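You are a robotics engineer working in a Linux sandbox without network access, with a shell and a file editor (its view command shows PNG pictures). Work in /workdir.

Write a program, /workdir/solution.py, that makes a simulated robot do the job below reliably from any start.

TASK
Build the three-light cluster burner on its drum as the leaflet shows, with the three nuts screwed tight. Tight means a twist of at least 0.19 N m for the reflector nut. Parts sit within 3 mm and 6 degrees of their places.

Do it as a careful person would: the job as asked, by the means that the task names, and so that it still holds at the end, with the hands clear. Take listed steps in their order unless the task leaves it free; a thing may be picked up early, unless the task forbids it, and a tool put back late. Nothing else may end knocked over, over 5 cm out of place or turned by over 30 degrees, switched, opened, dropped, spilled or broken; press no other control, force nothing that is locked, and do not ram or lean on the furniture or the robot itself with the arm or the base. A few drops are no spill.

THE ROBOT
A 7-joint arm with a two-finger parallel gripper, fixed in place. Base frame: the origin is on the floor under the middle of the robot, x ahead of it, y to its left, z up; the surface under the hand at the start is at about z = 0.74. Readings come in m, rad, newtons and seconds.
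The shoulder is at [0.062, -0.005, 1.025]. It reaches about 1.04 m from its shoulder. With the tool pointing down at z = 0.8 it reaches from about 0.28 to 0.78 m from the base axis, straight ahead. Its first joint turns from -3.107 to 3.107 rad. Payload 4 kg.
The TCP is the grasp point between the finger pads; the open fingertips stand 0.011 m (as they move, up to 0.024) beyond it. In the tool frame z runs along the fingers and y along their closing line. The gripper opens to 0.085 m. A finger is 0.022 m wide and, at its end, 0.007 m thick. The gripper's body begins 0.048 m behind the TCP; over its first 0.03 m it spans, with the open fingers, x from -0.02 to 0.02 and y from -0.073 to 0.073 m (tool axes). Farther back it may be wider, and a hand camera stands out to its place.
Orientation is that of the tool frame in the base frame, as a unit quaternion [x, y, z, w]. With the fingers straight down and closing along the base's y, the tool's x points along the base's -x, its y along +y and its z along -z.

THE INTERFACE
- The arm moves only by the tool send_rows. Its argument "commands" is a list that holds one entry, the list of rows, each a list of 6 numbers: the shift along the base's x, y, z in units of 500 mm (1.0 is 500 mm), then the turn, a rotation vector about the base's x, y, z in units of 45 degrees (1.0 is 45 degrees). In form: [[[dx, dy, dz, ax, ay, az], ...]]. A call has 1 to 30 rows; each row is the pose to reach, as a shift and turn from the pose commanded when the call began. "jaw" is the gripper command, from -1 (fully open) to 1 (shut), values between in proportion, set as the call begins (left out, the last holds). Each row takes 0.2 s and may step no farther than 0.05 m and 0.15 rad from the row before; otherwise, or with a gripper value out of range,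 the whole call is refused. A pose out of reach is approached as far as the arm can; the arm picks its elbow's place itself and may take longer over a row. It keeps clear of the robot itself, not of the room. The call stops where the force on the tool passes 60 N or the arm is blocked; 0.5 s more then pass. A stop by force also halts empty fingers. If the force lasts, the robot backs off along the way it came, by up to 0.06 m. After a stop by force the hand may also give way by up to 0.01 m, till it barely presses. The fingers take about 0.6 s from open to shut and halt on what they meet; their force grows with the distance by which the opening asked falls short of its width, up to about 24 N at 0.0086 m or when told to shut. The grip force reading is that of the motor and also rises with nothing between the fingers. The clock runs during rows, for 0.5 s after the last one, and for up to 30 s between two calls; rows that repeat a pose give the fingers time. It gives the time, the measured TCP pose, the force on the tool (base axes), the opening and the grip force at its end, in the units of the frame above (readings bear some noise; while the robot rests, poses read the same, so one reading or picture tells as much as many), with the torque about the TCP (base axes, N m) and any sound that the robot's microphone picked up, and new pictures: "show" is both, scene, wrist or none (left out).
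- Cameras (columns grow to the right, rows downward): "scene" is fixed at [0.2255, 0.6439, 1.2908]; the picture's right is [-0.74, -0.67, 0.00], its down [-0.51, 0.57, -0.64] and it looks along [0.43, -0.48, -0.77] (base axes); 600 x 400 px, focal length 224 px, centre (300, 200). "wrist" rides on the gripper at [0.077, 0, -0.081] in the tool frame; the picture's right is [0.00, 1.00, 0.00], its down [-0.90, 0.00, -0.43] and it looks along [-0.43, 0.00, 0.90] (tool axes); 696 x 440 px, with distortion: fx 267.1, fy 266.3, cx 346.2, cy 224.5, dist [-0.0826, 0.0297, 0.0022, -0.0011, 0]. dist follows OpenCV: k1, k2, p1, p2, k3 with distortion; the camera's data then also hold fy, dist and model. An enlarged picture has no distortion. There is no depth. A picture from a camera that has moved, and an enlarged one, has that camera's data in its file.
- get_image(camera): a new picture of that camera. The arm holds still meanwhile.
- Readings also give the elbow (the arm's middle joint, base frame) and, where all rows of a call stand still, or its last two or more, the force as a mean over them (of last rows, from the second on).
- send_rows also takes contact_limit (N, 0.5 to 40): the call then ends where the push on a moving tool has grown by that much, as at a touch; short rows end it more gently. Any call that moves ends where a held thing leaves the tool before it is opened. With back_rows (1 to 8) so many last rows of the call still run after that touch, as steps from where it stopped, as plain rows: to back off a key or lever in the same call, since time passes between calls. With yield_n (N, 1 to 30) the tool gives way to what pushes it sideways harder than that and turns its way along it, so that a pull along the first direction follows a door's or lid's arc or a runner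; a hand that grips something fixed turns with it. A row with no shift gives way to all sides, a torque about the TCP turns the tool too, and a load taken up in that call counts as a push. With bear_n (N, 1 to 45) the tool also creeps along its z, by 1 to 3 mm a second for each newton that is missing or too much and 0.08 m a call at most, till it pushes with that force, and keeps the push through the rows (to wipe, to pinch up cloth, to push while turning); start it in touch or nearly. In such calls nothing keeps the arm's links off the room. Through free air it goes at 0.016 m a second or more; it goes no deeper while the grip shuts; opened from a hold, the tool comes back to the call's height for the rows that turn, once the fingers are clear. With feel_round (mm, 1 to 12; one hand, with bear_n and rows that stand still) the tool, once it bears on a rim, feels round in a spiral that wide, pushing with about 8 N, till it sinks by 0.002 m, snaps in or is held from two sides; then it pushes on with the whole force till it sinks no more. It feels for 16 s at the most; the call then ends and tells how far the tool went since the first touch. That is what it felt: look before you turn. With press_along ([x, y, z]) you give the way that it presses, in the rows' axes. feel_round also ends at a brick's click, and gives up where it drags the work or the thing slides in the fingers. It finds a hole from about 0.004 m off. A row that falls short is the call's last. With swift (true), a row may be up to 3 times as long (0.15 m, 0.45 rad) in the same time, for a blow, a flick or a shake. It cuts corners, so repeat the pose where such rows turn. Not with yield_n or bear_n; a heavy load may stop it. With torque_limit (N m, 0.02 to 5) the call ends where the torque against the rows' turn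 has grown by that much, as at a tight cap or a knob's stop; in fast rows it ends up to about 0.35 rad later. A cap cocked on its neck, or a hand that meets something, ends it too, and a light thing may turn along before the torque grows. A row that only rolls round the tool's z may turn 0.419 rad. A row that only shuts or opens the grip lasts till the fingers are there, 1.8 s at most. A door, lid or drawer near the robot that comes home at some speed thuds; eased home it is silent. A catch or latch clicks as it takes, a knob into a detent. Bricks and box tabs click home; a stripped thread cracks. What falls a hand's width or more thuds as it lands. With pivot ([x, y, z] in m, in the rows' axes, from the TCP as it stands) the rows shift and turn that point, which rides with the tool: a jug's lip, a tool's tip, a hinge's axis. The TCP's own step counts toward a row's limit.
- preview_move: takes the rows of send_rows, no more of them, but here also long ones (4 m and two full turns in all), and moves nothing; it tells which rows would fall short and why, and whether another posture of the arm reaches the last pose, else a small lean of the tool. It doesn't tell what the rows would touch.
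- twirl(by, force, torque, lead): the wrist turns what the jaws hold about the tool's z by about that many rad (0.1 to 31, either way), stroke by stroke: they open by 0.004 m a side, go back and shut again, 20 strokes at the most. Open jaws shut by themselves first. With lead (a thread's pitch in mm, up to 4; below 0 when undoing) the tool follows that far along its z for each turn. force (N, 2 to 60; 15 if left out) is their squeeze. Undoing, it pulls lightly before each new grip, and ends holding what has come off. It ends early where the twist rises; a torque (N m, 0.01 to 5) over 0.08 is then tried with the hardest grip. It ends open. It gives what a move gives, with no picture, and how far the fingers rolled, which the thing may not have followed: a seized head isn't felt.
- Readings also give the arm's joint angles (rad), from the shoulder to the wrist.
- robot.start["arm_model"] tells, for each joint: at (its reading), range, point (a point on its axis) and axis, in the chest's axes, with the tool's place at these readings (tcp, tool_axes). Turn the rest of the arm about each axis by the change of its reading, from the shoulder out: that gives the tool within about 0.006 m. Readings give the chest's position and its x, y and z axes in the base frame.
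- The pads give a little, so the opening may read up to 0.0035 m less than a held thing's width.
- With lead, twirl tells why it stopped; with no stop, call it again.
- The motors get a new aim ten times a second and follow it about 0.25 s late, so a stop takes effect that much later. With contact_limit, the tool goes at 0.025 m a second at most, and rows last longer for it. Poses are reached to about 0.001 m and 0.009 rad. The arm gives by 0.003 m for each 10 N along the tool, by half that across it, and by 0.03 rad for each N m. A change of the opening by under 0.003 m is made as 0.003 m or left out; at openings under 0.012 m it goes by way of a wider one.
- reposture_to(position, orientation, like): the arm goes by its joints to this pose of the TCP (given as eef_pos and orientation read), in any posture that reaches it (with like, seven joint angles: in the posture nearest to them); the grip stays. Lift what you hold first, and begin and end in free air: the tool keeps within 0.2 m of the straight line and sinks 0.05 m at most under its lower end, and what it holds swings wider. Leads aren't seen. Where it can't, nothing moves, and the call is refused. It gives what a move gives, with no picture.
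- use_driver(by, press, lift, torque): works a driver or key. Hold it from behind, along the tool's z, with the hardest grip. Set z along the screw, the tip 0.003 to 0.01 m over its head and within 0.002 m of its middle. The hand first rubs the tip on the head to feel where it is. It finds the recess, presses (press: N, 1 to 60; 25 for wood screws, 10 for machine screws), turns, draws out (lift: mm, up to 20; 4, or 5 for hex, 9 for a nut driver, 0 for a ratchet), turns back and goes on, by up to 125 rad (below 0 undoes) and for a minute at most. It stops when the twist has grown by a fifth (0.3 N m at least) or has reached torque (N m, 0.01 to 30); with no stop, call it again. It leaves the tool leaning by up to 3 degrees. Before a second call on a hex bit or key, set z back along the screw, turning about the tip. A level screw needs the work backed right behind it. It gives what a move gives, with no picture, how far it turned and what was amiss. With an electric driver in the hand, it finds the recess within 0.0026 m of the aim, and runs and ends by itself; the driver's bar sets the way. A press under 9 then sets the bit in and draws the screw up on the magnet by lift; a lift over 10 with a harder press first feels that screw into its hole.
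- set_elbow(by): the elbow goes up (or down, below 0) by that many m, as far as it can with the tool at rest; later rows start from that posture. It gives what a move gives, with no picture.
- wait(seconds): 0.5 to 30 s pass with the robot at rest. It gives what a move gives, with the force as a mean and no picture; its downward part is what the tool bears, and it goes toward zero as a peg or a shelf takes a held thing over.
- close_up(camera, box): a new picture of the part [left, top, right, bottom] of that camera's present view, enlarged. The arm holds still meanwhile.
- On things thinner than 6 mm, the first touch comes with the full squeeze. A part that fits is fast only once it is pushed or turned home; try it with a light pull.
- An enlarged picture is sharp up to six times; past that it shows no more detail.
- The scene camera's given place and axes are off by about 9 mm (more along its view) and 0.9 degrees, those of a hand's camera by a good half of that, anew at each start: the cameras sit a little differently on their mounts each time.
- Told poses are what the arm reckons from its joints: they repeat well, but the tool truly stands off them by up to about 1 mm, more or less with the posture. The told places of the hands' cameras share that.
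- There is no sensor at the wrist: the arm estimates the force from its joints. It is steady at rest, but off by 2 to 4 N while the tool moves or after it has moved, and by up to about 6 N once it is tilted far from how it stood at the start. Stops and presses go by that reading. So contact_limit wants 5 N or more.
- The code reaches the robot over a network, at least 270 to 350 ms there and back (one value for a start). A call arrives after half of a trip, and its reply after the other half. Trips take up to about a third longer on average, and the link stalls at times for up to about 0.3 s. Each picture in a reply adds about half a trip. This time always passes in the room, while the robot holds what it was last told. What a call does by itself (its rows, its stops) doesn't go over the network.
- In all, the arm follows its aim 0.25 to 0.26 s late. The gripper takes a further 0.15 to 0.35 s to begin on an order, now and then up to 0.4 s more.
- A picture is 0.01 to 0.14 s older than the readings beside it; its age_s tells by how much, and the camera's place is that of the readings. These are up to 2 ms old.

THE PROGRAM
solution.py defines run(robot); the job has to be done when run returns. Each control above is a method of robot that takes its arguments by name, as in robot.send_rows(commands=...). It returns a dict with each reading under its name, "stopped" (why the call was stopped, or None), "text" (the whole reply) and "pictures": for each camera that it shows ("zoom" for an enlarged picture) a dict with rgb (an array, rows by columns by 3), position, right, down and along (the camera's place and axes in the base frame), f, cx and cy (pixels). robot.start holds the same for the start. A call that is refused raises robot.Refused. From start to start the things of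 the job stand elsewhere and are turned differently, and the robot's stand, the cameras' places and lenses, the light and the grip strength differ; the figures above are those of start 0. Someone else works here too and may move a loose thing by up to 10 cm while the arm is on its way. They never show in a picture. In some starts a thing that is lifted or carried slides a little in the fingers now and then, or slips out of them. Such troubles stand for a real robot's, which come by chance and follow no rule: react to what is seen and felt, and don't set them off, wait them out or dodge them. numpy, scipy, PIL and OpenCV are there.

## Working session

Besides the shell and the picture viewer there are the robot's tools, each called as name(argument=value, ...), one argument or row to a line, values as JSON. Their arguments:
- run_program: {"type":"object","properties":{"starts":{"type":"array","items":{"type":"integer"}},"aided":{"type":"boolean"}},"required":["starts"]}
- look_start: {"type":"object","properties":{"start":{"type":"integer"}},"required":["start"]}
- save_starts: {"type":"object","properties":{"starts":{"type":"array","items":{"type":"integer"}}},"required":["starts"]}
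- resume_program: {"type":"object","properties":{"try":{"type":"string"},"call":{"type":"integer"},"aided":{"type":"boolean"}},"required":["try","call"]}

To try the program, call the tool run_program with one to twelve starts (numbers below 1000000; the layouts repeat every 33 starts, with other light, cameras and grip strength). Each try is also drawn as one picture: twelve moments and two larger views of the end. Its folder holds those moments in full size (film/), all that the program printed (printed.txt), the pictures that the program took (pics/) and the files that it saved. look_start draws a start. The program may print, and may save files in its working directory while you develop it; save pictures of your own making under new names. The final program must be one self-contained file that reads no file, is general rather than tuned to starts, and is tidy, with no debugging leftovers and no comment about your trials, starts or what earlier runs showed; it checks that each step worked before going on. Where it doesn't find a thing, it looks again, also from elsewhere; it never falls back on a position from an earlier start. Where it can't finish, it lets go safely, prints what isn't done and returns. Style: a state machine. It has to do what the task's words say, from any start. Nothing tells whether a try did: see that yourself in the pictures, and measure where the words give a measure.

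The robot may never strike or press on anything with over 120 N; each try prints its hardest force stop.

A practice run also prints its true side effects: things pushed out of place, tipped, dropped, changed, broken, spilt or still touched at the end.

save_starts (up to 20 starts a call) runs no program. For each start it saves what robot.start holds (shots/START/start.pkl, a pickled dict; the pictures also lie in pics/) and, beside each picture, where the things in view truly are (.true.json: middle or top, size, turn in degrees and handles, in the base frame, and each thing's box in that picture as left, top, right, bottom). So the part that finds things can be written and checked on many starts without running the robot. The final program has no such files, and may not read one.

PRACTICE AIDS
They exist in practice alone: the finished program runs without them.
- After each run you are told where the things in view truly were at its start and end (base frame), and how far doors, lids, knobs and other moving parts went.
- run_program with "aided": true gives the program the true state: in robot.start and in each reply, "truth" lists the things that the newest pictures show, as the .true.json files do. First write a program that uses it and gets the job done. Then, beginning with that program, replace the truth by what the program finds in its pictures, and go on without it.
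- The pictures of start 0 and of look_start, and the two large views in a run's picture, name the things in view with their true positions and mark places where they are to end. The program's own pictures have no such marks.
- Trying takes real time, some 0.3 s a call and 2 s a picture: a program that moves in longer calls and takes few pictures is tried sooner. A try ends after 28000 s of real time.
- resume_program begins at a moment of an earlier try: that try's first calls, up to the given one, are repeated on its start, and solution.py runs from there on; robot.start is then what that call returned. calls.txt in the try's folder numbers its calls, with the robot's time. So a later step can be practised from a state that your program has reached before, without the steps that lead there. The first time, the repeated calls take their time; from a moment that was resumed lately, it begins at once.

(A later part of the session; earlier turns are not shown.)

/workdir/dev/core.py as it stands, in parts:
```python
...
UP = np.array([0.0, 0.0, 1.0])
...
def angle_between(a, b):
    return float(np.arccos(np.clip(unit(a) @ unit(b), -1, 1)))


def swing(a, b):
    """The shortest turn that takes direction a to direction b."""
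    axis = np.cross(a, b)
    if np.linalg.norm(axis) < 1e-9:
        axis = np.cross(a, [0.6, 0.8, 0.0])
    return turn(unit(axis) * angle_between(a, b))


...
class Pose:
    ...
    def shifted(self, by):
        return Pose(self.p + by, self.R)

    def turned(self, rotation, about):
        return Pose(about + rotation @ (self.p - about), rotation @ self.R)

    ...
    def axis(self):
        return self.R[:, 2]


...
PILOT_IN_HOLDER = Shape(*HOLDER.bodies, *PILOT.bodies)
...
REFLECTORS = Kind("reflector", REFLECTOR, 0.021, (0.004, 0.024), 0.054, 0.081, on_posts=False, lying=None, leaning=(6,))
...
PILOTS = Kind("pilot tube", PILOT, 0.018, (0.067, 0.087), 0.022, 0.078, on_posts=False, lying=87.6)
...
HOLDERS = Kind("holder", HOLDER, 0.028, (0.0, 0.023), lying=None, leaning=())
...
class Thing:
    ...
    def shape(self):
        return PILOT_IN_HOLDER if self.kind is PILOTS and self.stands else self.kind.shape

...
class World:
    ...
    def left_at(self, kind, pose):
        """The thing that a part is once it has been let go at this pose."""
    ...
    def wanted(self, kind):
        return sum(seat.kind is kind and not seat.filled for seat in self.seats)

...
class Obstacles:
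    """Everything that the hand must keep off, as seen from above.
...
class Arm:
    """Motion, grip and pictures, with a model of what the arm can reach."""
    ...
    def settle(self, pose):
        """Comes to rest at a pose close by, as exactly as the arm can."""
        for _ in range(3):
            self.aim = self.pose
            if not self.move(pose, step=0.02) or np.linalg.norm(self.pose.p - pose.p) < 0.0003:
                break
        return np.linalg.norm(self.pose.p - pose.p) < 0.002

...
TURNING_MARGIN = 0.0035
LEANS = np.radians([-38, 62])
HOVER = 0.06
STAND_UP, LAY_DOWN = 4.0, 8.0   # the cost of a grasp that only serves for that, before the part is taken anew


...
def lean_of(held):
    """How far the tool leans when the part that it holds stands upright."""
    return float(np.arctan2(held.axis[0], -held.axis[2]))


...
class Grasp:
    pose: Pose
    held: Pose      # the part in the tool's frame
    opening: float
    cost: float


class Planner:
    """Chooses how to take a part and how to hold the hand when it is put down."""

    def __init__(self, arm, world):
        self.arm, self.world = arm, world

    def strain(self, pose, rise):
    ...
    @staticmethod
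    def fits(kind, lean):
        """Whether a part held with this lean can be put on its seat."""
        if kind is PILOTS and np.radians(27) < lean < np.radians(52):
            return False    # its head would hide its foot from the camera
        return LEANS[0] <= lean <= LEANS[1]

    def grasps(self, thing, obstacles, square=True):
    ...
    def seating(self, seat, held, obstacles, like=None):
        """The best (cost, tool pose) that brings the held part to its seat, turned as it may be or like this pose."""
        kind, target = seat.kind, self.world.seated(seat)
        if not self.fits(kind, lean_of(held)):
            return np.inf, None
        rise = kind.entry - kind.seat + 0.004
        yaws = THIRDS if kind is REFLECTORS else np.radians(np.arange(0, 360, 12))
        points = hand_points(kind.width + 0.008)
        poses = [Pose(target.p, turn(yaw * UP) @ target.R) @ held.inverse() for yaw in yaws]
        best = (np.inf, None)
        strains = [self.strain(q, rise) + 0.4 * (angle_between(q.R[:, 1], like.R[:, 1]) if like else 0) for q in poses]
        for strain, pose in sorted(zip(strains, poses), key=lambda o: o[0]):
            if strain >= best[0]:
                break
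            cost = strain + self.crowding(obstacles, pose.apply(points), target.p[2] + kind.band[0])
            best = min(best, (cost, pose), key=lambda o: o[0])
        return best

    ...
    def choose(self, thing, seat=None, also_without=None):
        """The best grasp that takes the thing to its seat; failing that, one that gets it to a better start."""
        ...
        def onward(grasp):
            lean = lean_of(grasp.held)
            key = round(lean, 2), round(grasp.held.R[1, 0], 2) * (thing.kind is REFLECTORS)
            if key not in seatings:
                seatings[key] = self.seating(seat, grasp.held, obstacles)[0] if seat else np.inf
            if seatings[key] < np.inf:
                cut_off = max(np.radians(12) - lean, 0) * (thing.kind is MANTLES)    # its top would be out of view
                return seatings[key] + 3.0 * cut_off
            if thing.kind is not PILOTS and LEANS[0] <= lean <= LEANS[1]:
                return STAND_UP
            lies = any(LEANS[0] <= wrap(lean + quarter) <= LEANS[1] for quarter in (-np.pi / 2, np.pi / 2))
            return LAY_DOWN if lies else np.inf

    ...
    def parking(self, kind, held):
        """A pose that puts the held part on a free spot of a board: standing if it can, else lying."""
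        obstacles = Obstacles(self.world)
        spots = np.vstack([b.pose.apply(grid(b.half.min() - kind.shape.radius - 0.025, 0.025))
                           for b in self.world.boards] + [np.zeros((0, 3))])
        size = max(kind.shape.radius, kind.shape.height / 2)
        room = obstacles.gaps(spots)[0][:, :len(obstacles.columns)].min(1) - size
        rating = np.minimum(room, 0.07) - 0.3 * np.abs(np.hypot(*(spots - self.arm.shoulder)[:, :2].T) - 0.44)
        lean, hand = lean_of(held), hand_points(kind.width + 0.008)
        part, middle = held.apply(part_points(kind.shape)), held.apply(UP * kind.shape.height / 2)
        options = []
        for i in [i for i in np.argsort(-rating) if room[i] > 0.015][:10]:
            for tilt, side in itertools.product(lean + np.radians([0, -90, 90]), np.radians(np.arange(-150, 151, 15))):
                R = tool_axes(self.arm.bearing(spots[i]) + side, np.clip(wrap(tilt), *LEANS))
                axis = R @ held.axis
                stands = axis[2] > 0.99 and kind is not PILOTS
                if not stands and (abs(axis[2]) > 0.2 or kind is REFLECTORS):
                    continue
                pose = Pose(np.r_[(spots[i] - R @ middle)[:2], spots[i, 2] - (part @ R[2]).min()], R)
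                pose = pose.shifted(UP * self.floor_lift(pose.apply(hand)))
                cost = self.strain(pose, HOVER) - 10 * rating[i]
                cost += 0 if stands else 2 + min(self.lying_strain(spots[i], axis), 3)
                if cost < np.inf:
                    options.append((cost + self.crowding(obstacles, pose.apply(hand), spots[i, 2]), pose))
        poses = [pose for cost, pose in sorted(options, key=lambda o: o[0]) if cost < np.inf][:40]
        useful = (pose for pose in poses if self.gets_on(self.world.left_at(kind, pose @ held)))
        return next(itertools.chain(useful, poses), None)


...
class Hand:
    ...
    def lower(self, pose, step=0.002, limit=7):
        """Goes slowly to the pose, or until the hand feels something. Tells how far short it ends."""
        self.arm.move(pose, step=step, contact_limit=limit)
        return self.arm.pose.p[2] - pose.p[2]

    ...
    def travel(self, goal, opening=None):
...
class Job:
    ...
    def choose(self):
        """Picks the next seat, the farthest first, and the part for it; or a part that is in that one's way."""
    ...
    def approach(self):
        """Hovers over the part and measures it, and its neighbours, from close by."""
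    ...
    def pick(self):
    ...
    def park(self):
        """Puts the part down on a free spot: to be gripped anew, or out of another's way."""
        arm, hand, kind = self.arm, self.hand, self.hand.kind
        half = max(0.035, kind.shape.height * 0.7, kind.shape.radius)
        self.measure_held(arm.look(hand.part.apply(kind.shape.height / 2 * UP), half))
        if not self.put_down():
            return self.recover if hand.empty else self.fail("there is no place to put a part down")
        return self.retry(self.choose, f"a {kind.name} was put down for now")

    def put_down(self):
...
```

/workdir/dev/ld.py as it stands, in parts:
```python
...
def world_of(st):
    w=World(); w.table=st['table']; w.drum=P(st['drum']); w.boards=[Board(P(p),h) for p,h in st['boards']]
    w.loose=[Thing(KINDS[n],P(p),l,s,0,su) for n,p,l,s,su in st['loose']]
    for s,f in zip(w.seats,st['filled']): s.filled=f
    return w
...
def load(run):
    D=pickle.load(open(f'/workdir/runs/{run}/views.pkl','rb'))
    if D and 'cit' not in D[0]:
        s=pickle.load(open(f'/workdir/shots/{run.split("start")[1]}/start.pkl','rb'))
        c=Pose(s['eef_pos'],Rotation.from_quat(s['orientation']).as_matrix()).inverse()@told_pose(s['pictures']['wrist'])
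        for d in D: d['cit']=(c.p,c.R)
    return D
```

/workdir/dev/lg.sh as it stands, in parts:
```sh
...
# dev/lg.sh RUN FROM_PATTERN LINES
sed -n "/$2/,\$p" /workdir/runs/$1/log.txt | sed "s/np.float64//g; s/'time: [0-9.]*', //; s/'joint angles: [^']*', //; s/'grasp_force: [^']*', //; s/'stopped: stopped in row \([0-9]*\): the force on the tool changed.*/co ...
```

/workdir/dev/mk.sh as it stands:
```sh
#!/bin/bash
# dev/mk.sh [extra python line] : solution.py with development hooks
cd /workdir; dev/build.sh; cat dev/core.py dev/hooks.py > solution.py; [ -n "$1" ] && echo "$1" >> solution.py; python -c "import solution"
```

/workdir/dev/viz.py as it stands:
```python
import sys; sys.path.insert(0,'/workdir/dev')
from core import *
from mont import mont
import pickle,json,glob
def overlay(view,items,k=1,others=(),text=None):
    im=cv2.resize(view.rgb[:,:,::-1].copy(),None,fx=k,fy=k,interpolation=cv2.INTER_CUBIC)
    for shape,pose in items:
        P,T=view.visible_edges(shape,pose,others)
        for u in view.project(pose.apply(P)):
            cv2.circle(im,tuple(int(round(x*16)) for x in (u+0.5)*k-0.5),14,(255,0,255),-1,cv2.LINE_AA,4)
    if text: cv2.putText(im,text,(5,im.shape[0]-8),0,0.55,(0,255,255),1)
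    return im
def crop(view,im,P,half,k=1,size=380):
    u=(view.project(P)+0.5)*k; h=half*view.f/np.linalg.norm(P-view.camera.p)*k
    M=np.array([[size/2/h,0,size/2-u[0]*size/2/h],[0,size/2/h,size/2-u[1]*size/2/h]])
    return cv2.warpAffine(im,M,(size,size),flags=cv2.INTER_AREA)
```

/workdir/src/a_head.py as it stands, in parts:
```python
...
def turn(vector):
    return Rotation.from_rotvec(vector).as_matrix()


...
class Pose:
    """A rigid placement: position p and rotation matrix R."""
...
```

```bash
cd /workdir && cmp solution.py dev/core.py && ls runs/040_start707/pics | tail -6 && ls runs/040_start707/pics | wc -l && python - <<'E'
import glob,cv2,numpy as np
tiles=[]
for d in ['038_start104']+['039_start%d'%s for s in (132,202,336,403,503,606)]+['040_start%d'%s for s in (707,808,908,1008,1109)]:
    f=sorted(glob.glob('runs/%s/pics/*zoom*.png'%d) or glob.glob('runs/%s/pics/*.png'%d))
    im=cv2.imread(f[-1]) if f else np.zeros((440,696,3),np.uint8)
    h,w=im.shape[:2]; im=cv2.resize(im[:,(w-h)//2:(w+h)//2],(380,380))
    cv2.putText(im,d[4:]+' '+(f[-1].split('/')[-1][:3] if f else ''),(5,20),0,0.6,(0,255,255),2); tiles.append(im)
cv2.imwrite('final_ends.png',np.vstack([np.hstack(tiles[i:i+4]) for i in (0,4,8)]))
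E
grep -i -h "thud\|crack\|sound" runs/03[89]*/calls.txt runs/040*/calls.txt | head; for d in runs/03[89]* runs/040*; do echo $d $(grep -c twirl $d/calls.txt); done
```

```text
470_zoom.json
470_zoom.png
472_zoom.json
472_zoom.png
474_zoom.json
474_zoom.png
200
runs/038_start104 12
runs/039_start132 12
runs/039_start202 12
runs/039_start336 12
runs/039_start403 12
runs/039_start503 12
runs/039_start606 12
runs/040_start1008 12
runs/040_start1109 12
runs/040_start707 12
runs/040_start808 12
runs/040_start908 12
```

View /workdir/final_ends.png

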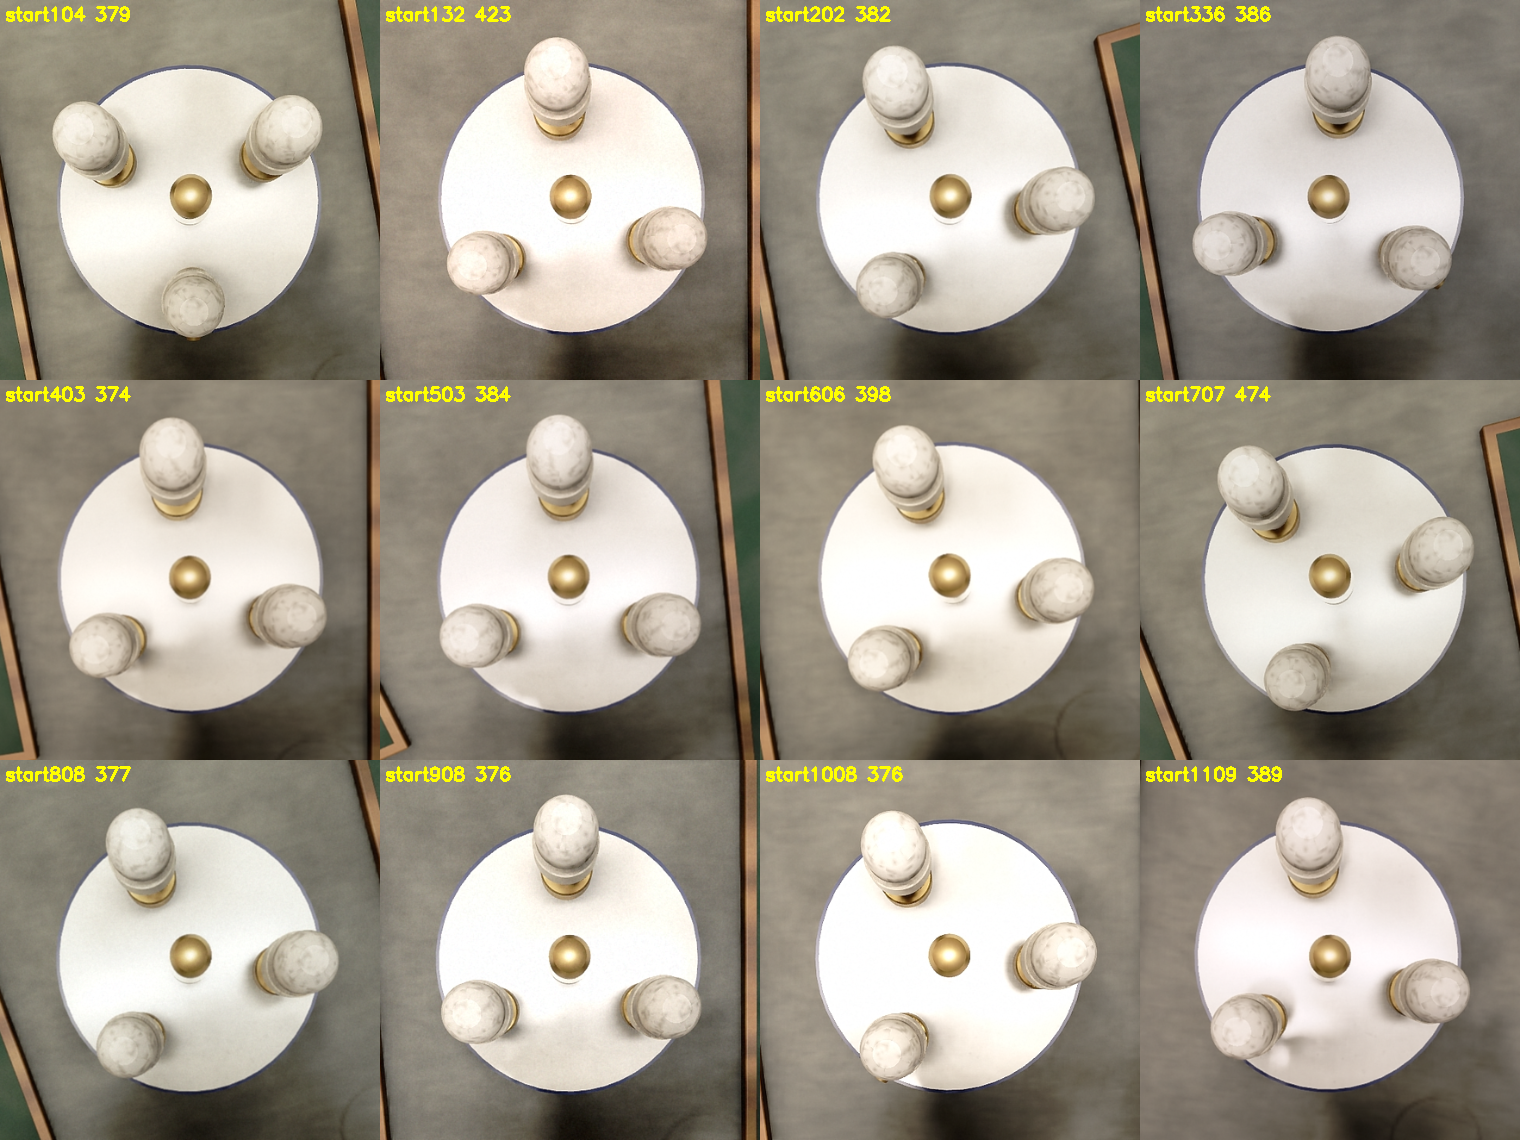

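```bash
cd /workdir && python - <<'E'
import glob,cv2,numpy as np
for d,lo,hi in (('040_start707',225,350),('039_start132',228,345)):
    f=[x for x in sorted(glob.glob('runs/%s/pics/*zoom*.png'%d)) if lo<=int(x.split('/')[-1][:3])<=hi]
    tiles=[]
    for x in f[:24]:
        im=cv2.resize(cv2.imread(x),(316,200)); cv2.putText(im,x.split('/')[-1][:3],(5,20),0,0.6,(0,255,255),2); tiles.append(im)
    while len(tiles)%5: tiles.append(tiles[0]*0)
    cv2.imwrite('setbacks_%s.png'%d[9:],np.vstack([np.hstack(tiles[i:i+5]) for i in range(0,len(tiles),5)])); print(d,len(f))
E
```

```text
040_start707 37
039_start132 18
```

View /workdir/setbacks_707.png

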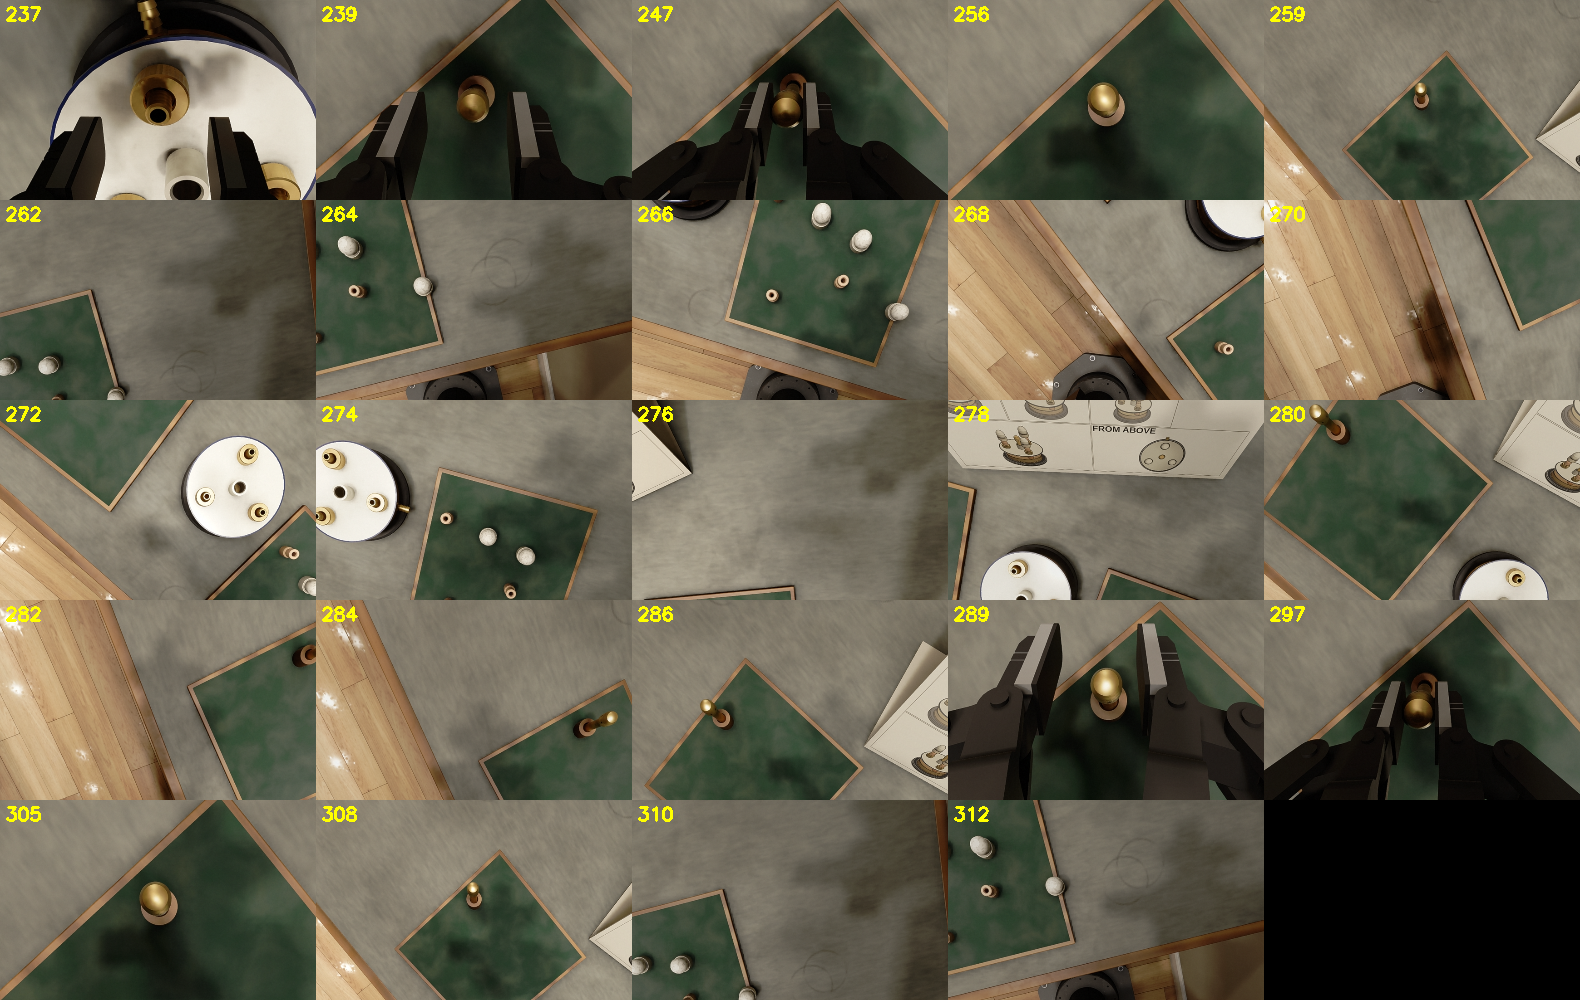

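View /workdir/setbacks_132.png

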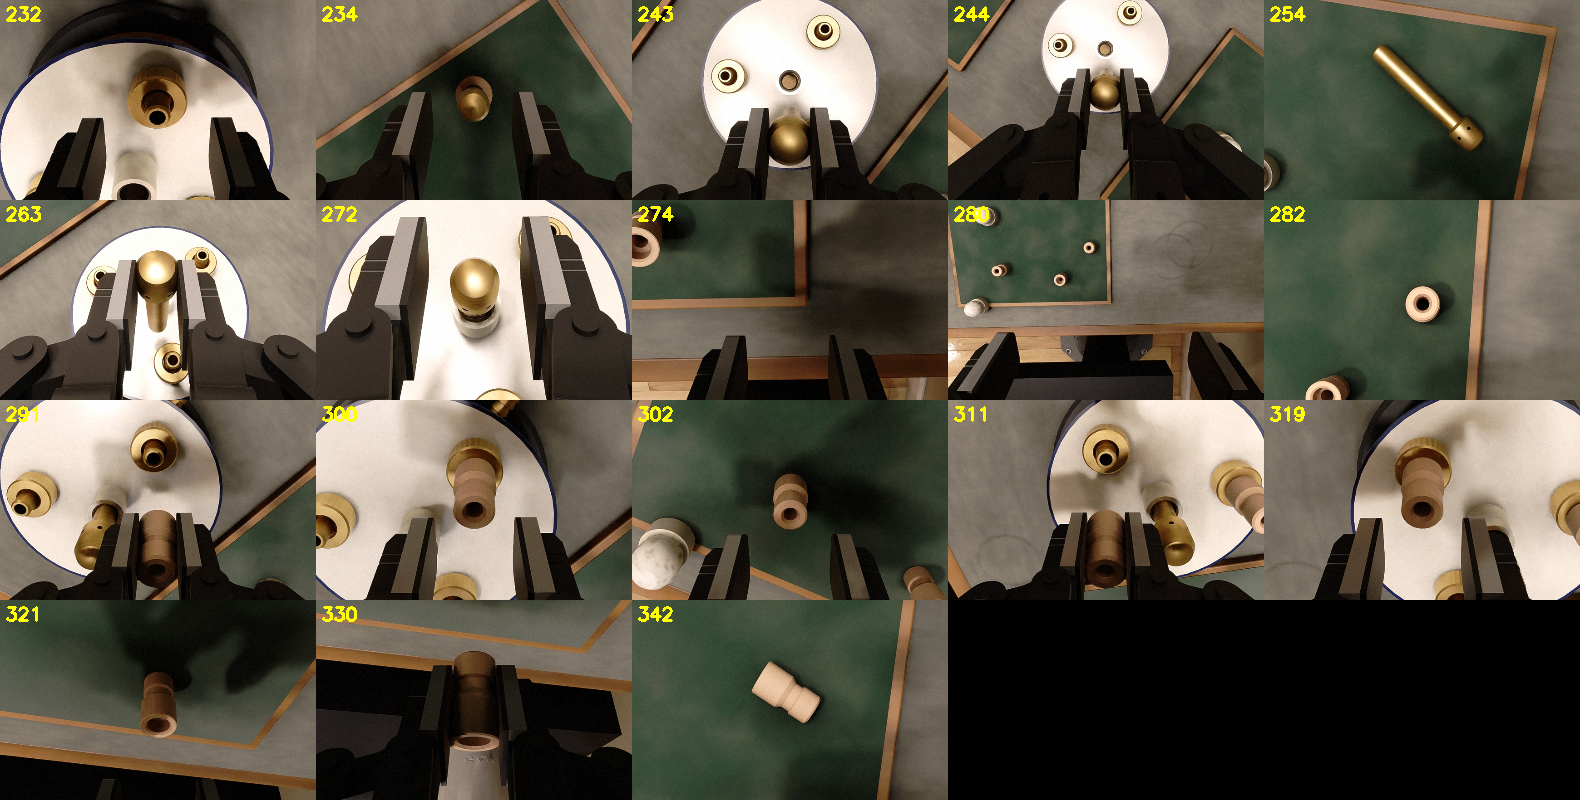

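```bash
cd /workdir; cat dev/ld.py; cat dev/n6.py | head -30; grep -h "^pick.*pilot" runs/02[45]*/log.txt runs/03*/log.txt | sed 's/.*pilot tube//' | sort -k6 -n | cut -c1-90
```

```text
import sys; sys.path.insert(0,'/workdir/dev')
from viz import *
import core
KINDS={k.name:k for k in ORDER+(HOLDERS,)}
def P(x): return x and Pose(*x)
def world_of(st):
    w=World(); w.table=st['table']; w.drum=P(st['drum']); w.boards=[Board(P(p),h) for p,h in st['boards']]
    w.loose=[Thing(KINDS[n],P(p),l,s,0,su) for n,p,l,s,su in st['loose']]
    for s,f in zip(w.seats,st['filled']): s.filled=f
    return w
def view_of(d,dist=None):
    pic=dict(d['pic']); pic['rgb']=cv2.imdecode(pic['rgb'],1)
    return View(pic,d['opening'],P(d['cit']),P(d['mount']),dist or d.get('dist') or 0.15)
def load(run):
    D=pickle.load(open(f'/workdir/runs/{run}/views.pkl','rb'))
    if D and 'cit' not in D[0]:
        s=pickle.load(open(f'/workdir/shots/{run.split("start")[1]}/start.pkl','rb'))
        c=Pose(s['eef_pos'],Rotation.from_quat(s['orientation']).as_matrix()).inverse()@told_pose(s['pictures']['wrist'])
        for d in D: d['cit']=(c.p,c.R)
    return D
from ld import *
import types,time
for run in sys.argv[1:]:
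  s=pickle.load(open('/workdir/shots/%d/start.pkl'%(int(run.split('start')[1])%33),'rb')); arm=Arm(types.SimpleNamespace(start=s))
  for d in [d for d in load(run) if d['tag']=='park'][:3]:
    st=d['state']; w=world_of(st); pl=Planner(arm,w); k=KINDS[st['kind']]; h=P(st['held'])
    t0=time.time(); q=pl.parking(k,h); t=w.left_at(k,q@h); g=pl.choose(t,next(s for s in w.seats if s.kind is k and not s.filled))
    print(run,d['n'],k.name,'lean %.0f'%np.degrees(lean_of(h)),'-> %.1fs'%(time.time()-t0),np.round(t.middle,3),'tilt %.0f'%np.degrees(angle_between(t.pose.axis,UP)),'dir %.0f'%np.degrees(wrap(np.arctan2(t.pose.axis[1],t.pose.axis[0])-arm.bearing(t.middle))),'| regrasp cost %.1f lean %.0f tilt %.0f'%(g.cost,np.degrees(lean_of(g.held)),np.degrees(np.arcsin(g.pose.R[2,0]))))
 at [485.5, 685.2, 797.0] lean 21 tilt 21 open 32 cost 0.2
 at [499.8, 685.6, 796.7] lean 24 tilt 24 open 32 cost 0.3
 at [519.0, 685.0, 796.6] lean 24 tilt 24 open 32 cost 0.3
 at [520.1, 685.7, 797.1] lean 24 tilt 24 open 32 cost 0.3
 at [533.1, 678.1, 797.2] lean 24 tilt 24 open 32 cost 0.3
 at [484.4, 785.9, 796.9] lean 54 tilt 54 open 32 cost 0.5
 at [484.4, 835.8, 797.3] lean 54 tilt 54 open 32 cost 0.5
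 at [484.7, 833.0, 797.9] lean 54 tilt 54 open 32 cost 0.5
 at [484.7, 835.8, 797.4] lean 54 tilt 54 open 32 cost 0.5
 at [485.0, 834.9, 797.0] lean 54 tilt 54 open 32 cost 0.5
 at [491.5, 788.6, 796.4] lean 54 tilt 54 open 32 cost 0.5
 at [526.0, 791.3, 797.1] lean 54 tilt 54 open 32 cost 0.5
 at [535.0, 735.1, 797.1] lean 54 tilt 54 open 32 cost 0.5
 at [535.1, 735.4, 797.1] lean 54 tilt 54 open 32 cost 0.5
 at [535.6, 735.2, 797.1] lean 54 tilt 54 open 32 cost 0.5
 at [536.4, 708.3, 796.9] lean 54 tilt 54 open 32 cost 0.5
 at [564.2, 735.7, 796.9] lean 54 tilt 54 open 32 cost 8.2
 at [577.0, 739.4, 796.7] lean 54 tilt 54 open 32 cost 0.5
 at [579.6, 691.0, 797.3] lean 54 tilt 54 open 32 cost 0.5
 at [579.8, 691.1, 796.8] lean 54 tilt 54 open 32 cost 0.5
 at [609.3, 785.5, 796.8] lean 54 tilt 54 open 32 cost 0.5
 at [613.8, 739.5, 796.8] lean 54 tilt 54 open 32 cost 0.5
 at [614.2, 740.5, 797.2] lean 54 tilt 54 open 32 cost 0.5
 at [616.9, 735.4, 797.0] lean 54 tilt 54 open 32 cost 0.5
 at [651.6, 736.8, 795.9] lean 54 tilt 54 open 32 cost 8.2
 at [659.4, 725.8, 797.0] lean 54 tilt 54 open 32 cost 0.5
 at [467.7, 72.2, 757.8] lean 56 tilt -32 open 32 cost 0.4
 at [573.4, 76.1, 756.7] lean 56 tilt -32 open 32 cost 0.5
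```

```bash
cd /workdir && cat > dev/n7.py <<'E'
from ld import *
import types,collections
rng=np.random.default_rng(0)
for n,drum,xy in ((14,(0.56,0.314),(0.565,0.674)),(0,(0.459,0.367),(0.484,0.737))):
    s=pickle.load(open('/workdir/shots/%d/start.pkl'%n,'rb')); arm=Arm(types.SimpleNamespace(start=s))
    c=collections.Counter()
    for i in range(10):
        w=World(); w.drum=Pose([*drum,0.74])
        for q in w.seats[:7]: q.filled=True
        t=Thing(PILOTS,Pose([*(xy+rng.normal(0,3e-4,2)),0.75],turn(rng.normal(0,1e-7,3))),0.75,sure=True); w.loose=[t]
        pl=Planner(arm,w); g=pl.choose(t,w.seats[7]); w.loose=[]
        h=Pose(R=turn([0,rng.normal(0,0.005),0]))@g.held
        c[round(np.degrees(lean_of(g.held))),pl.seating(w.seats[7],h,Obstacles(w))[1] is not None]+=1
    print(n,'(lean, accepted after the pick):',dict(c))
E
cd dev; python n7.py
```

```text
14 (lean, accepted after the pick): {(27, True): 4, (54, True): 6}
0 (lean, accepted after the pick): {(27, False): 1, (54, True): 6, (27, True): 3}
```

```bash
cd /workdir && cp -r src tmp/src_12of12 && cp solution.py tmp/solution_12of12.py && python - <<'E'
def rep(p,a,b):
    s=open(p).read(); assert s.count(a)==1,(p,a); open(p,'w').write(s.replace(a,b))
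F='src/f_plan.py'
rep(F,"""LEANS = np.radians([-38, 62])
""","""LEANS = np.radians([-38, 62])
BLIND_LEANS = np.radians([27, 52])  # between these the pilot tube's head hides its foot from the camera
LEAN_MARGIN = np.radians(1.5)       # plans keep this far within the limits; a held part may be as far beyond them
""")
rep(F,"""    def fits(kind, lean):
        \"\"\"Whether a part held with this lean can be put on its seat.\"\"\"
        if kind is PILOTS and np.radians(27) < lean < np.radians(52):
            return False    # its head would hide its foot from the camera
        return LEANS[0] <= lean <= LEANS[1]
""","""    def fits(kind, lean, margin):
        \"\"\"Whether a part held with this lean can be put on its seat, with this margin to spare.\"\"\"
        blind = kind is PILOTS and BLIND_LEANS[0] - margin < lean < BLIND_LEANS[1] + margin
        return LEANS[0] + margin <= lean <= LEANS[1] - margin and not blind
""")
rep(F,"        if not self.fits(kind, lean_of(held)):","        if not self.fits(kind, lean_of(held), -LEAN_MARGIN):")
rep(F,"""                seatings[key] = self.seating(seat, grasp.held, obstacles)[0] if seat else np.inf
""","""                direct = seat and self.fits(thing.kind, lean, LEAN_MARGIN)
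                seatings[key] = self.seating(seat, grasp.held, obstacles)[0] if direct else np.inf
""")
rep(F,"""    opening: float
    cost: float
""","""    opening: float
    cost: float

    def undone(self, held):
        \"\"\"The tool's pose that puts the part back where it was, though it has slid or tipped a little since.\"\"\"
        was, now = self.pose @ self.held, self.pose @ held
        if angle_between(was.axis, now.axis) > 0.5:
            return self.pose
        return self.pose.turned(swing(now.axis, was.axis), now.p).shifted(was.p - now.p)
""")
rep(F,"(abs(axis[2]) > 0.2 or kind is REFLECTORS)","(abs(axis[2]) > (0.42 if kind is PILOTS else 0.2) or kind is REFLECTORS)")
J='src/i_job.py'
rep(J,"""        arm, hand, kind = self.arm, self.hand, self.hand.kind
        pose = self.planner.parking(kind, hand.held) or self.grasp.pose
        if not (hand.travel(pose.shifted(HOVER * UP)) and arm.settle(pose.shifted(0.014 * UP))):
            return False
        hand.lower(pose.shifted(-0.001 * UP))
        self.world.loose.append(self.world.left_at(kind, hand.part))
""","""        arm, hand, world, kind = self.arm, self.hand, self.world, self.hand.kind
        pose = self.planner.parking(kind, hand.held) or self.grasp.undone(hand.held)
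        above = pose.shifted((0.03 if kind is PILOTS else 0.014) * UP)
        if not (hand.travel(pose.shifted(HOVER * UP)) and arm.settle(above)):
            return False
        hand.lower(pose.shifted(-0.001 * UP))
        thing = world.left_at(kind, hand.part)
        world.loose = [t for t in world.loose if not (t.kind is HOLDERS and thing.shape is PILOT_IN_HOLDER)] + [thing]
""")
E
cat > dev/pilot.py <<'E'
_done=[]
def _trials(j):
    w=j.world; w.seats.sort(key=lambda s: s.kind is not PILOTS); seat=j.seat=w.seats[0]
    fits=Planner.fits
    for want in (21,33):
        t=[t for t in w.loose if t.kind is PILOTS][0]
        Planner.fits=staticmethod(lambda k,l,m: abs(np.degrees(l)-want)<1)
        j.thing=t; j.grasp=j.planner.choose(t,seat); r=j.approach(); print(want,'approach ->',r.__name__)
        if r==j.pick:
            r=j.pick(); Planner.fits=staticmethod(fits); print('pick ->',r.__name__)
            if r==j.carry: j.park(); t=w.loose[-1]; print('left',np.round(t.middle,3),t.stands,[x.kind.name for x in w.loose if x.kind in (PILOTS,HOLDERS)])
            else: break
        Planner.fits=staticmethod(fits)
        print('true',[(x['centre'],x['tilt']) for x in j.arm.robot.r.close_up(camera='wrist',box=[0,0,696,440])['truth'] if 'pilot' in x['name']])
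def STOP_AT(j,tag):
    if tag=='choose' and not _done: _done.append(1); _trials(j)
    return tag=='choose' and not j.world.wanted(PILOTS)
E
dev/mk.sh "$(cat dev/pilot.py)"; awk 'length>120' dev/core.py; cd dev; python n7.py
```

```text
14 (lean, accepted after the pick): {(54, True): 10}
0 (lean, accepted after the pick): {(54, True): 10}
```

run_program(
  starts=[55,707],
  aided=true,
)

```text
start 55: the program ran to its end; ended at 236 s after 98 calls; force stops 0; side effects: none; picture: runs/041_start55/film.png
truly, at the start (base frame, m): cluster drum middle [0.458, 0.347, 0.78], turned -88.0 degrees; spacer sleeve middle [0.603, 0.628, 0.75], turned -87.0 degrees; clay nozzle middle [0.383, 0.077, 0.766], turned 37.0 degrees; round mantle middle [0.509, 0.166, 0.77], turned 39.0 degrees; spacer sleeve middle [0.321, 0.666, 0.76], turned 156.0 degrees; clay nozzle middle [0.307, -0.007, 0.766], turned 104.0 degrees; round mantle middle [0.502, 0.117, 0.77], turned 13.0 degrees; spacer sleeve middle [0.384, 0.488, 0.76], turned -90.0 degrees; clay nozzle middle [0.315, 0.055, 0.766], turned -22.0 degrees; round mantle middle [0.513, -0.05, 0.77], turned 68.0 degrees; enamel reflector middle [0.485, 0.55, 0.762], turned -90.0 degrees; pilot tube middle [0.485, 0.685, 0.797], turned -90.0 degrees; reflector nut middle [0.437, 0.089, 0.756], turned -55.0 degrees; reflector nut middle [0.374, 0.133, 0.756], turned -50.0 degrees; reflector nut middle [0.436, 0.014, 0.756], turned 147.0 degrees; cluster burner parts board middle [0.438, 0.048, 0.745], turned -79.0 degrees
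truly, at the end (base frame, m): cluster drum middle [0.458, 0.347, 0.78], turned -88.0 degrees; spacer sleeve middle [0.603, 0.628, 0.75], turned -87.0 degrees; round mantle middle [0.509, 0.166, 0.77], turned 39.0 degrees; spacer sleeve middle [0.321, 0.666, 0.76], turned 156.0 degrees; round mantle middle [0.502, 0.117, 0.77], turned 13.0 degrees; spacer sleeve middle [0.384, 0.488, 0.76], turned -90.0 degrees; round mantle middle [0.513, -0.05, 0.77], turned 68.0 degrees; enamel reflector middle [0.485, 0.55, 0.762], turned -90.0 degrees; pilot tube middle [0.454, 0.347, 0.809], turned -141.0 degrees; reflector nut middle [0.436, 0.014, 0.756], turned 147.0 degrees; cluster burner parts board middle [0.445, 0.59, 0.757], turned -90.0 degrees; cluster burner parts board middle [0.438, 0.048, 0.745], turned -79.0 degrees; cluster burner leaflet middle [0.816, 0.272, 0.873], turned -85.0 degrees
21 approach -> pick
pick -> carry
pilot tube: a pilot tube was put down for now
left [0.485 0.685 0.797] True ['pilot tube']
true [([0.485, 0.685, 0.797], 0)]
33 approach -> pick
pick -> carry
pilot tube: a pilot tube was put down for now
left [ 0.385 -0.063  0.758] False ['holder', 'pilot tube']
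true [([0.386, -0.061, 0.758], 88)]

start 707: the program ran to its end; ended at 253 s after 97 calls; force stops 0; side effects: none; picture: runs/041_start707/film.png
truly, at the start (base frame, m): cluster drum middle [0.56, 0.31, 0.78], turned 178.0 degrees; spacer sleeve middle [0.511, 0.655, 0.76], turned -77.0 degrees; clay nozzle middle [0.56, 0.172, 0.766], turned 157.0 degrees; round mantle middle [0.548, 0.101, 0.77], turned -107.0 degrees; spacer sleeve middle [0.444, 0.552, 0.76], turned -60.0 degrees; clay nozzle middle [0.469, 0.042, 0.766], turned -17.0 degrees; round mantle middle [0.452, -0.058, 0.77], turned -102.0 degrees; spacer sleeve middle [0.422, 0.488, 0.76], turned -115.0 degrees; clay nozzle middle [0.417, 0.138, 0.766], turned 18.0 degrees; round mantle middle [0.533, 0.033, 0.77], turned 19.0 degrees; enamel reflector middle [0.564, 0.518, 0.762], turned 13.0 degrees; pilot tube middle [0.565, 0.674, 0.797], turned -85.0 degrees; reflector nut middle [0.373, 0.157, 0.756], turned 101.0 degrees; reflector nut middle [0.373, 0.056, 0.756], turned -137.0 degrees; reflector nut middle [0.461, 0.107, 0.756], turned -42.0 degrees; cluster burner parts board middle [0.495, 0.07, 0.745], turned -90.0 degrees
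truly, at the end (base frame, m): cluster drum middle [0.56, 0.31, 0.78], turned 178.0 degrees; spacer sleeve middle [0.511, 0.655, 0.76], turned -77.0 degrees; spacer sleeve middle [0.444, 0.552, 0.76], turned -60.0 degrees; clay nozzle middle [0.469, 0.042, 0.766], turned -17.0 degrees; spacer sleeve middle [0.422, 0.488, 0.76], turned -115.0 degrees; clay nozzle middle [0.417, 0.138, 0.766], turned 18.0 degrees; enamel reflector middle [0.564, 0.518, 0.762], turned 13.0 degrees; pilot tube middle [0.56, 0.314, 0.809], turned -130.0 degrees; reflector nut middle [0.373, 0.157, 0.756], turned 101.0 degrees; reflector nut middle [0.373, 0.056, 0.756], turned -137.0 degrees; reflector nut middle [0.461, 0.107, 0.756], turned -42.0 degrees; cluster burner parts board middle [0.495, 0.07, 0.745], turned -90.0 degrees; cluster burner parts board middle [0.533, 0.576, 0.757], turned -85.0 degrees; cluster burner leaflet middle [0.865, 0.311, 0.873], turned -72.0 degrees
21 approach -> pick
pick -> carry
pilot tube: a pilot tube was put down for now
left [ 0.596 -0.03   0.758] False ['holder', 'pilot tube']
true [([0.592, -0.033, 0.758], 88)]
33 approach -> pick
pick -> carry
pilot tube: a pilot tube was put down for now
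left [ 0.597 -0.029  0.758] False ['holder', 'pilot tube']
true [([0.598, -0.032, 0.758], 88)]
```

```bash
cd /workdir && python - <<'E'
import glob,json
for n in range(40):
    seen=set()
    for f in glob.glob('shots/%d/**/*.true.json'%n,recursive=True):
        d=json.load(open(f)); d=d if isinstance(d,list) else d.get('things',d)
        for x in d:
            if isinstance(x,dict) and x.get('tilt',0)>5 and 'leaflet' not in x['name']: seen.add((x['name'],tuple(x['centre']),x['tilt']))
    if seen and n<33: print(n,seen)
E
grep "locate_held\|lower" runs/041_start707/log.txt | cut -c1-160
cat > dev/n8.py <<'E'
from ld import *
import types,glob,os
for f in sorted(sum((glob.glob('/workdir/runs/%s_*/views.pkl'%r) for r in sys.argv[1:]),[])):
  run=f.split('/')[-2]
  s=pickle.load(open('/workdir/shots/%d/start.pkl'%(int(run.split('start')[1])%33),'rb')); arm=Arm(types.SimpleNamespace(start=s))
  try: D=load(run)
  except Exception as e: print(run,'unreadable'); continue
  for d in D:
    st=d['state']
    if d['tag']!='approach' or not st['thing']: continue
    w=world_of(st); t=min(w.loose,key=lambda t:np.linalg.norm(t.pose.p-st['thing'][1][0]))
    if t.stands and t.kind is not PILOTS: continue
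    seat=w.seats[st['seat']]; out=[]
    for m in (0.0,1.5):
        core.LEAN_MARGIN=np.radians(m); g=Planner(arm,w).choose(t,seat if seat.kind is t.kind else None)
        out.append(g and (round(g.cost,1),round(np.degrees(lean_of(g.held)))))
    if out[0]!=out[1] or not t.stands: print(run,d['n'],t.kind.name,out)
E
cd dev; ls ../runs/*/views.pkl | wc -l; timeout 550 python n8.py 024 025 031 035 | sed 's/np.float64//g'
```

```text
0 {('round mantle', (0.569, -0.107, 0.753), 96)}
1 {('spacer sleeve', (0.379, 0.846, 0.75), 90)}
8 {('round mantle', (0.617, -0.109, 0.753), 96)}
11 {('round mantle', (0.359, -0.044, 0.753), 96)}
19 {('round mantle', (0.621, -0.107, 0.753), 96)}
22 {('spacer sleeve', (0.603, 0.628, 0.75), 90)}
23 {('spacer sleeve', (0.404, 0.752, 0.75), 90)}
24 {('spacer sleeve', (0.609, 0.768, 0.75), 90)}
27 {('round mantle', (0.666, -0.127, 0.753), 96)}
30 {('reflector nut', (0.403, -0.061, 0.753), 42)}
31 {('round mantle', (0.431, -0.161, 0.753), 96)}
   lower {'step': 0.004} short 0.3 xy [0.1, -0.4] F [0.1, -0.5, -2.1]
   locate_held ([-4.9, 0.1, -0.5], [-0.7, -3.0, 0.0], np.float64(0.69), 'open', 17.6)
   lower {} short -0.1 xy [-0.1, -0.6] F [-0.2, 0.8, -1.4]
   lower {'step': 0.004} short -0.7 xy [-0.1, 0.5] F [0.3, 1.6, -0.6]
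   locate_held ([-0.1, 0.1, -1.1], [0.5, 1.2, 0.0], np.float64(0.59), 'open', 17.6)
   lower {} short 0.4 xy [0.6, -0.1] F [1.2, 2.2, -0.3]
   lower {'step': 0.004} short -0.9 xy [0.0, 0.1] F [0.7, 0.7, -1.4]
   locate_held ([-0.2, 0.3, 1.1], [-0.5, 0.2, -0.0], np.float64(0.71), 'open', 17.2)
   lower {} short 2.5 xy [0.1, -0.3] F [0.3, -1.9, 4.6]
67
025_start1 81 spacer sleeve [((0.9), -35), ((0.9), -35)]
025_start11 309 mantle [((8.1), -95), ((8.1), -95)]
025_start11 326 mantle [((0.5), 58), ((0.5), 58)]
025_start19 316 mantle [((8.2), 99), ((8.2), 99)]
025_start19 331 mantle [((0.4), 58), ((0.4), 58)]
025_start23 80 spacer sleeve [((9.1), 106), ((9.1), 106)]
025_start24 82 spacer sleeve [((9.5), -30), ((9.5), -30)]
025_start24 99 spacer sleeve [((0.6), 54), ((0.6), 54)]
025_start24 101 spacer sleeve [((0.5), 54), ((0.5), 54)]
025_start30 173 nut [((0.8), 44), ((0.8), 44)]
025_start31 316 mantle [((1.4), 60), ((1.4), 60)]
031_start44 313 mantle [((8.1), -97), ((8.1), -97)]
031_start44 327 mantle [((0.5), 60), ((0.5), 60)]
031_start52 334 mantle [((8.3), 98), ((8.3), 98)]
031_start52 351 mantle [((0.4), 60), ((0.4), 60)]
031_start55 81 spacer sleeve [((9.4), 38), ((9.4), 38)]
031_start57 82 spacer sleeve [((9.5), 151), ((9.5), 151)]
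031_start57 101 spacer sleeve [((0.6), 53), ((0.6), 53)]
031_start60 217 pilot tube [((0.5), 56), ((0.5), 56)]
031_start60 326 mantle [((0.6), 60), ((0.6), 60)]
031_start61 213 pilot tube [((0.4), 56), ((0.4), 56)]
031_start61 278 nozzle [((0.8), 58), ((0.8), 58)]
031_start63 168 nut [((0.8), 45), ((0.8), 45)]
035_start57 80 spacer sleeve [((9.5), -29), ((9.5), -29)]
035_start57 95 spacer sleeve [((0.5), 58), ((0.5), 58)]
```

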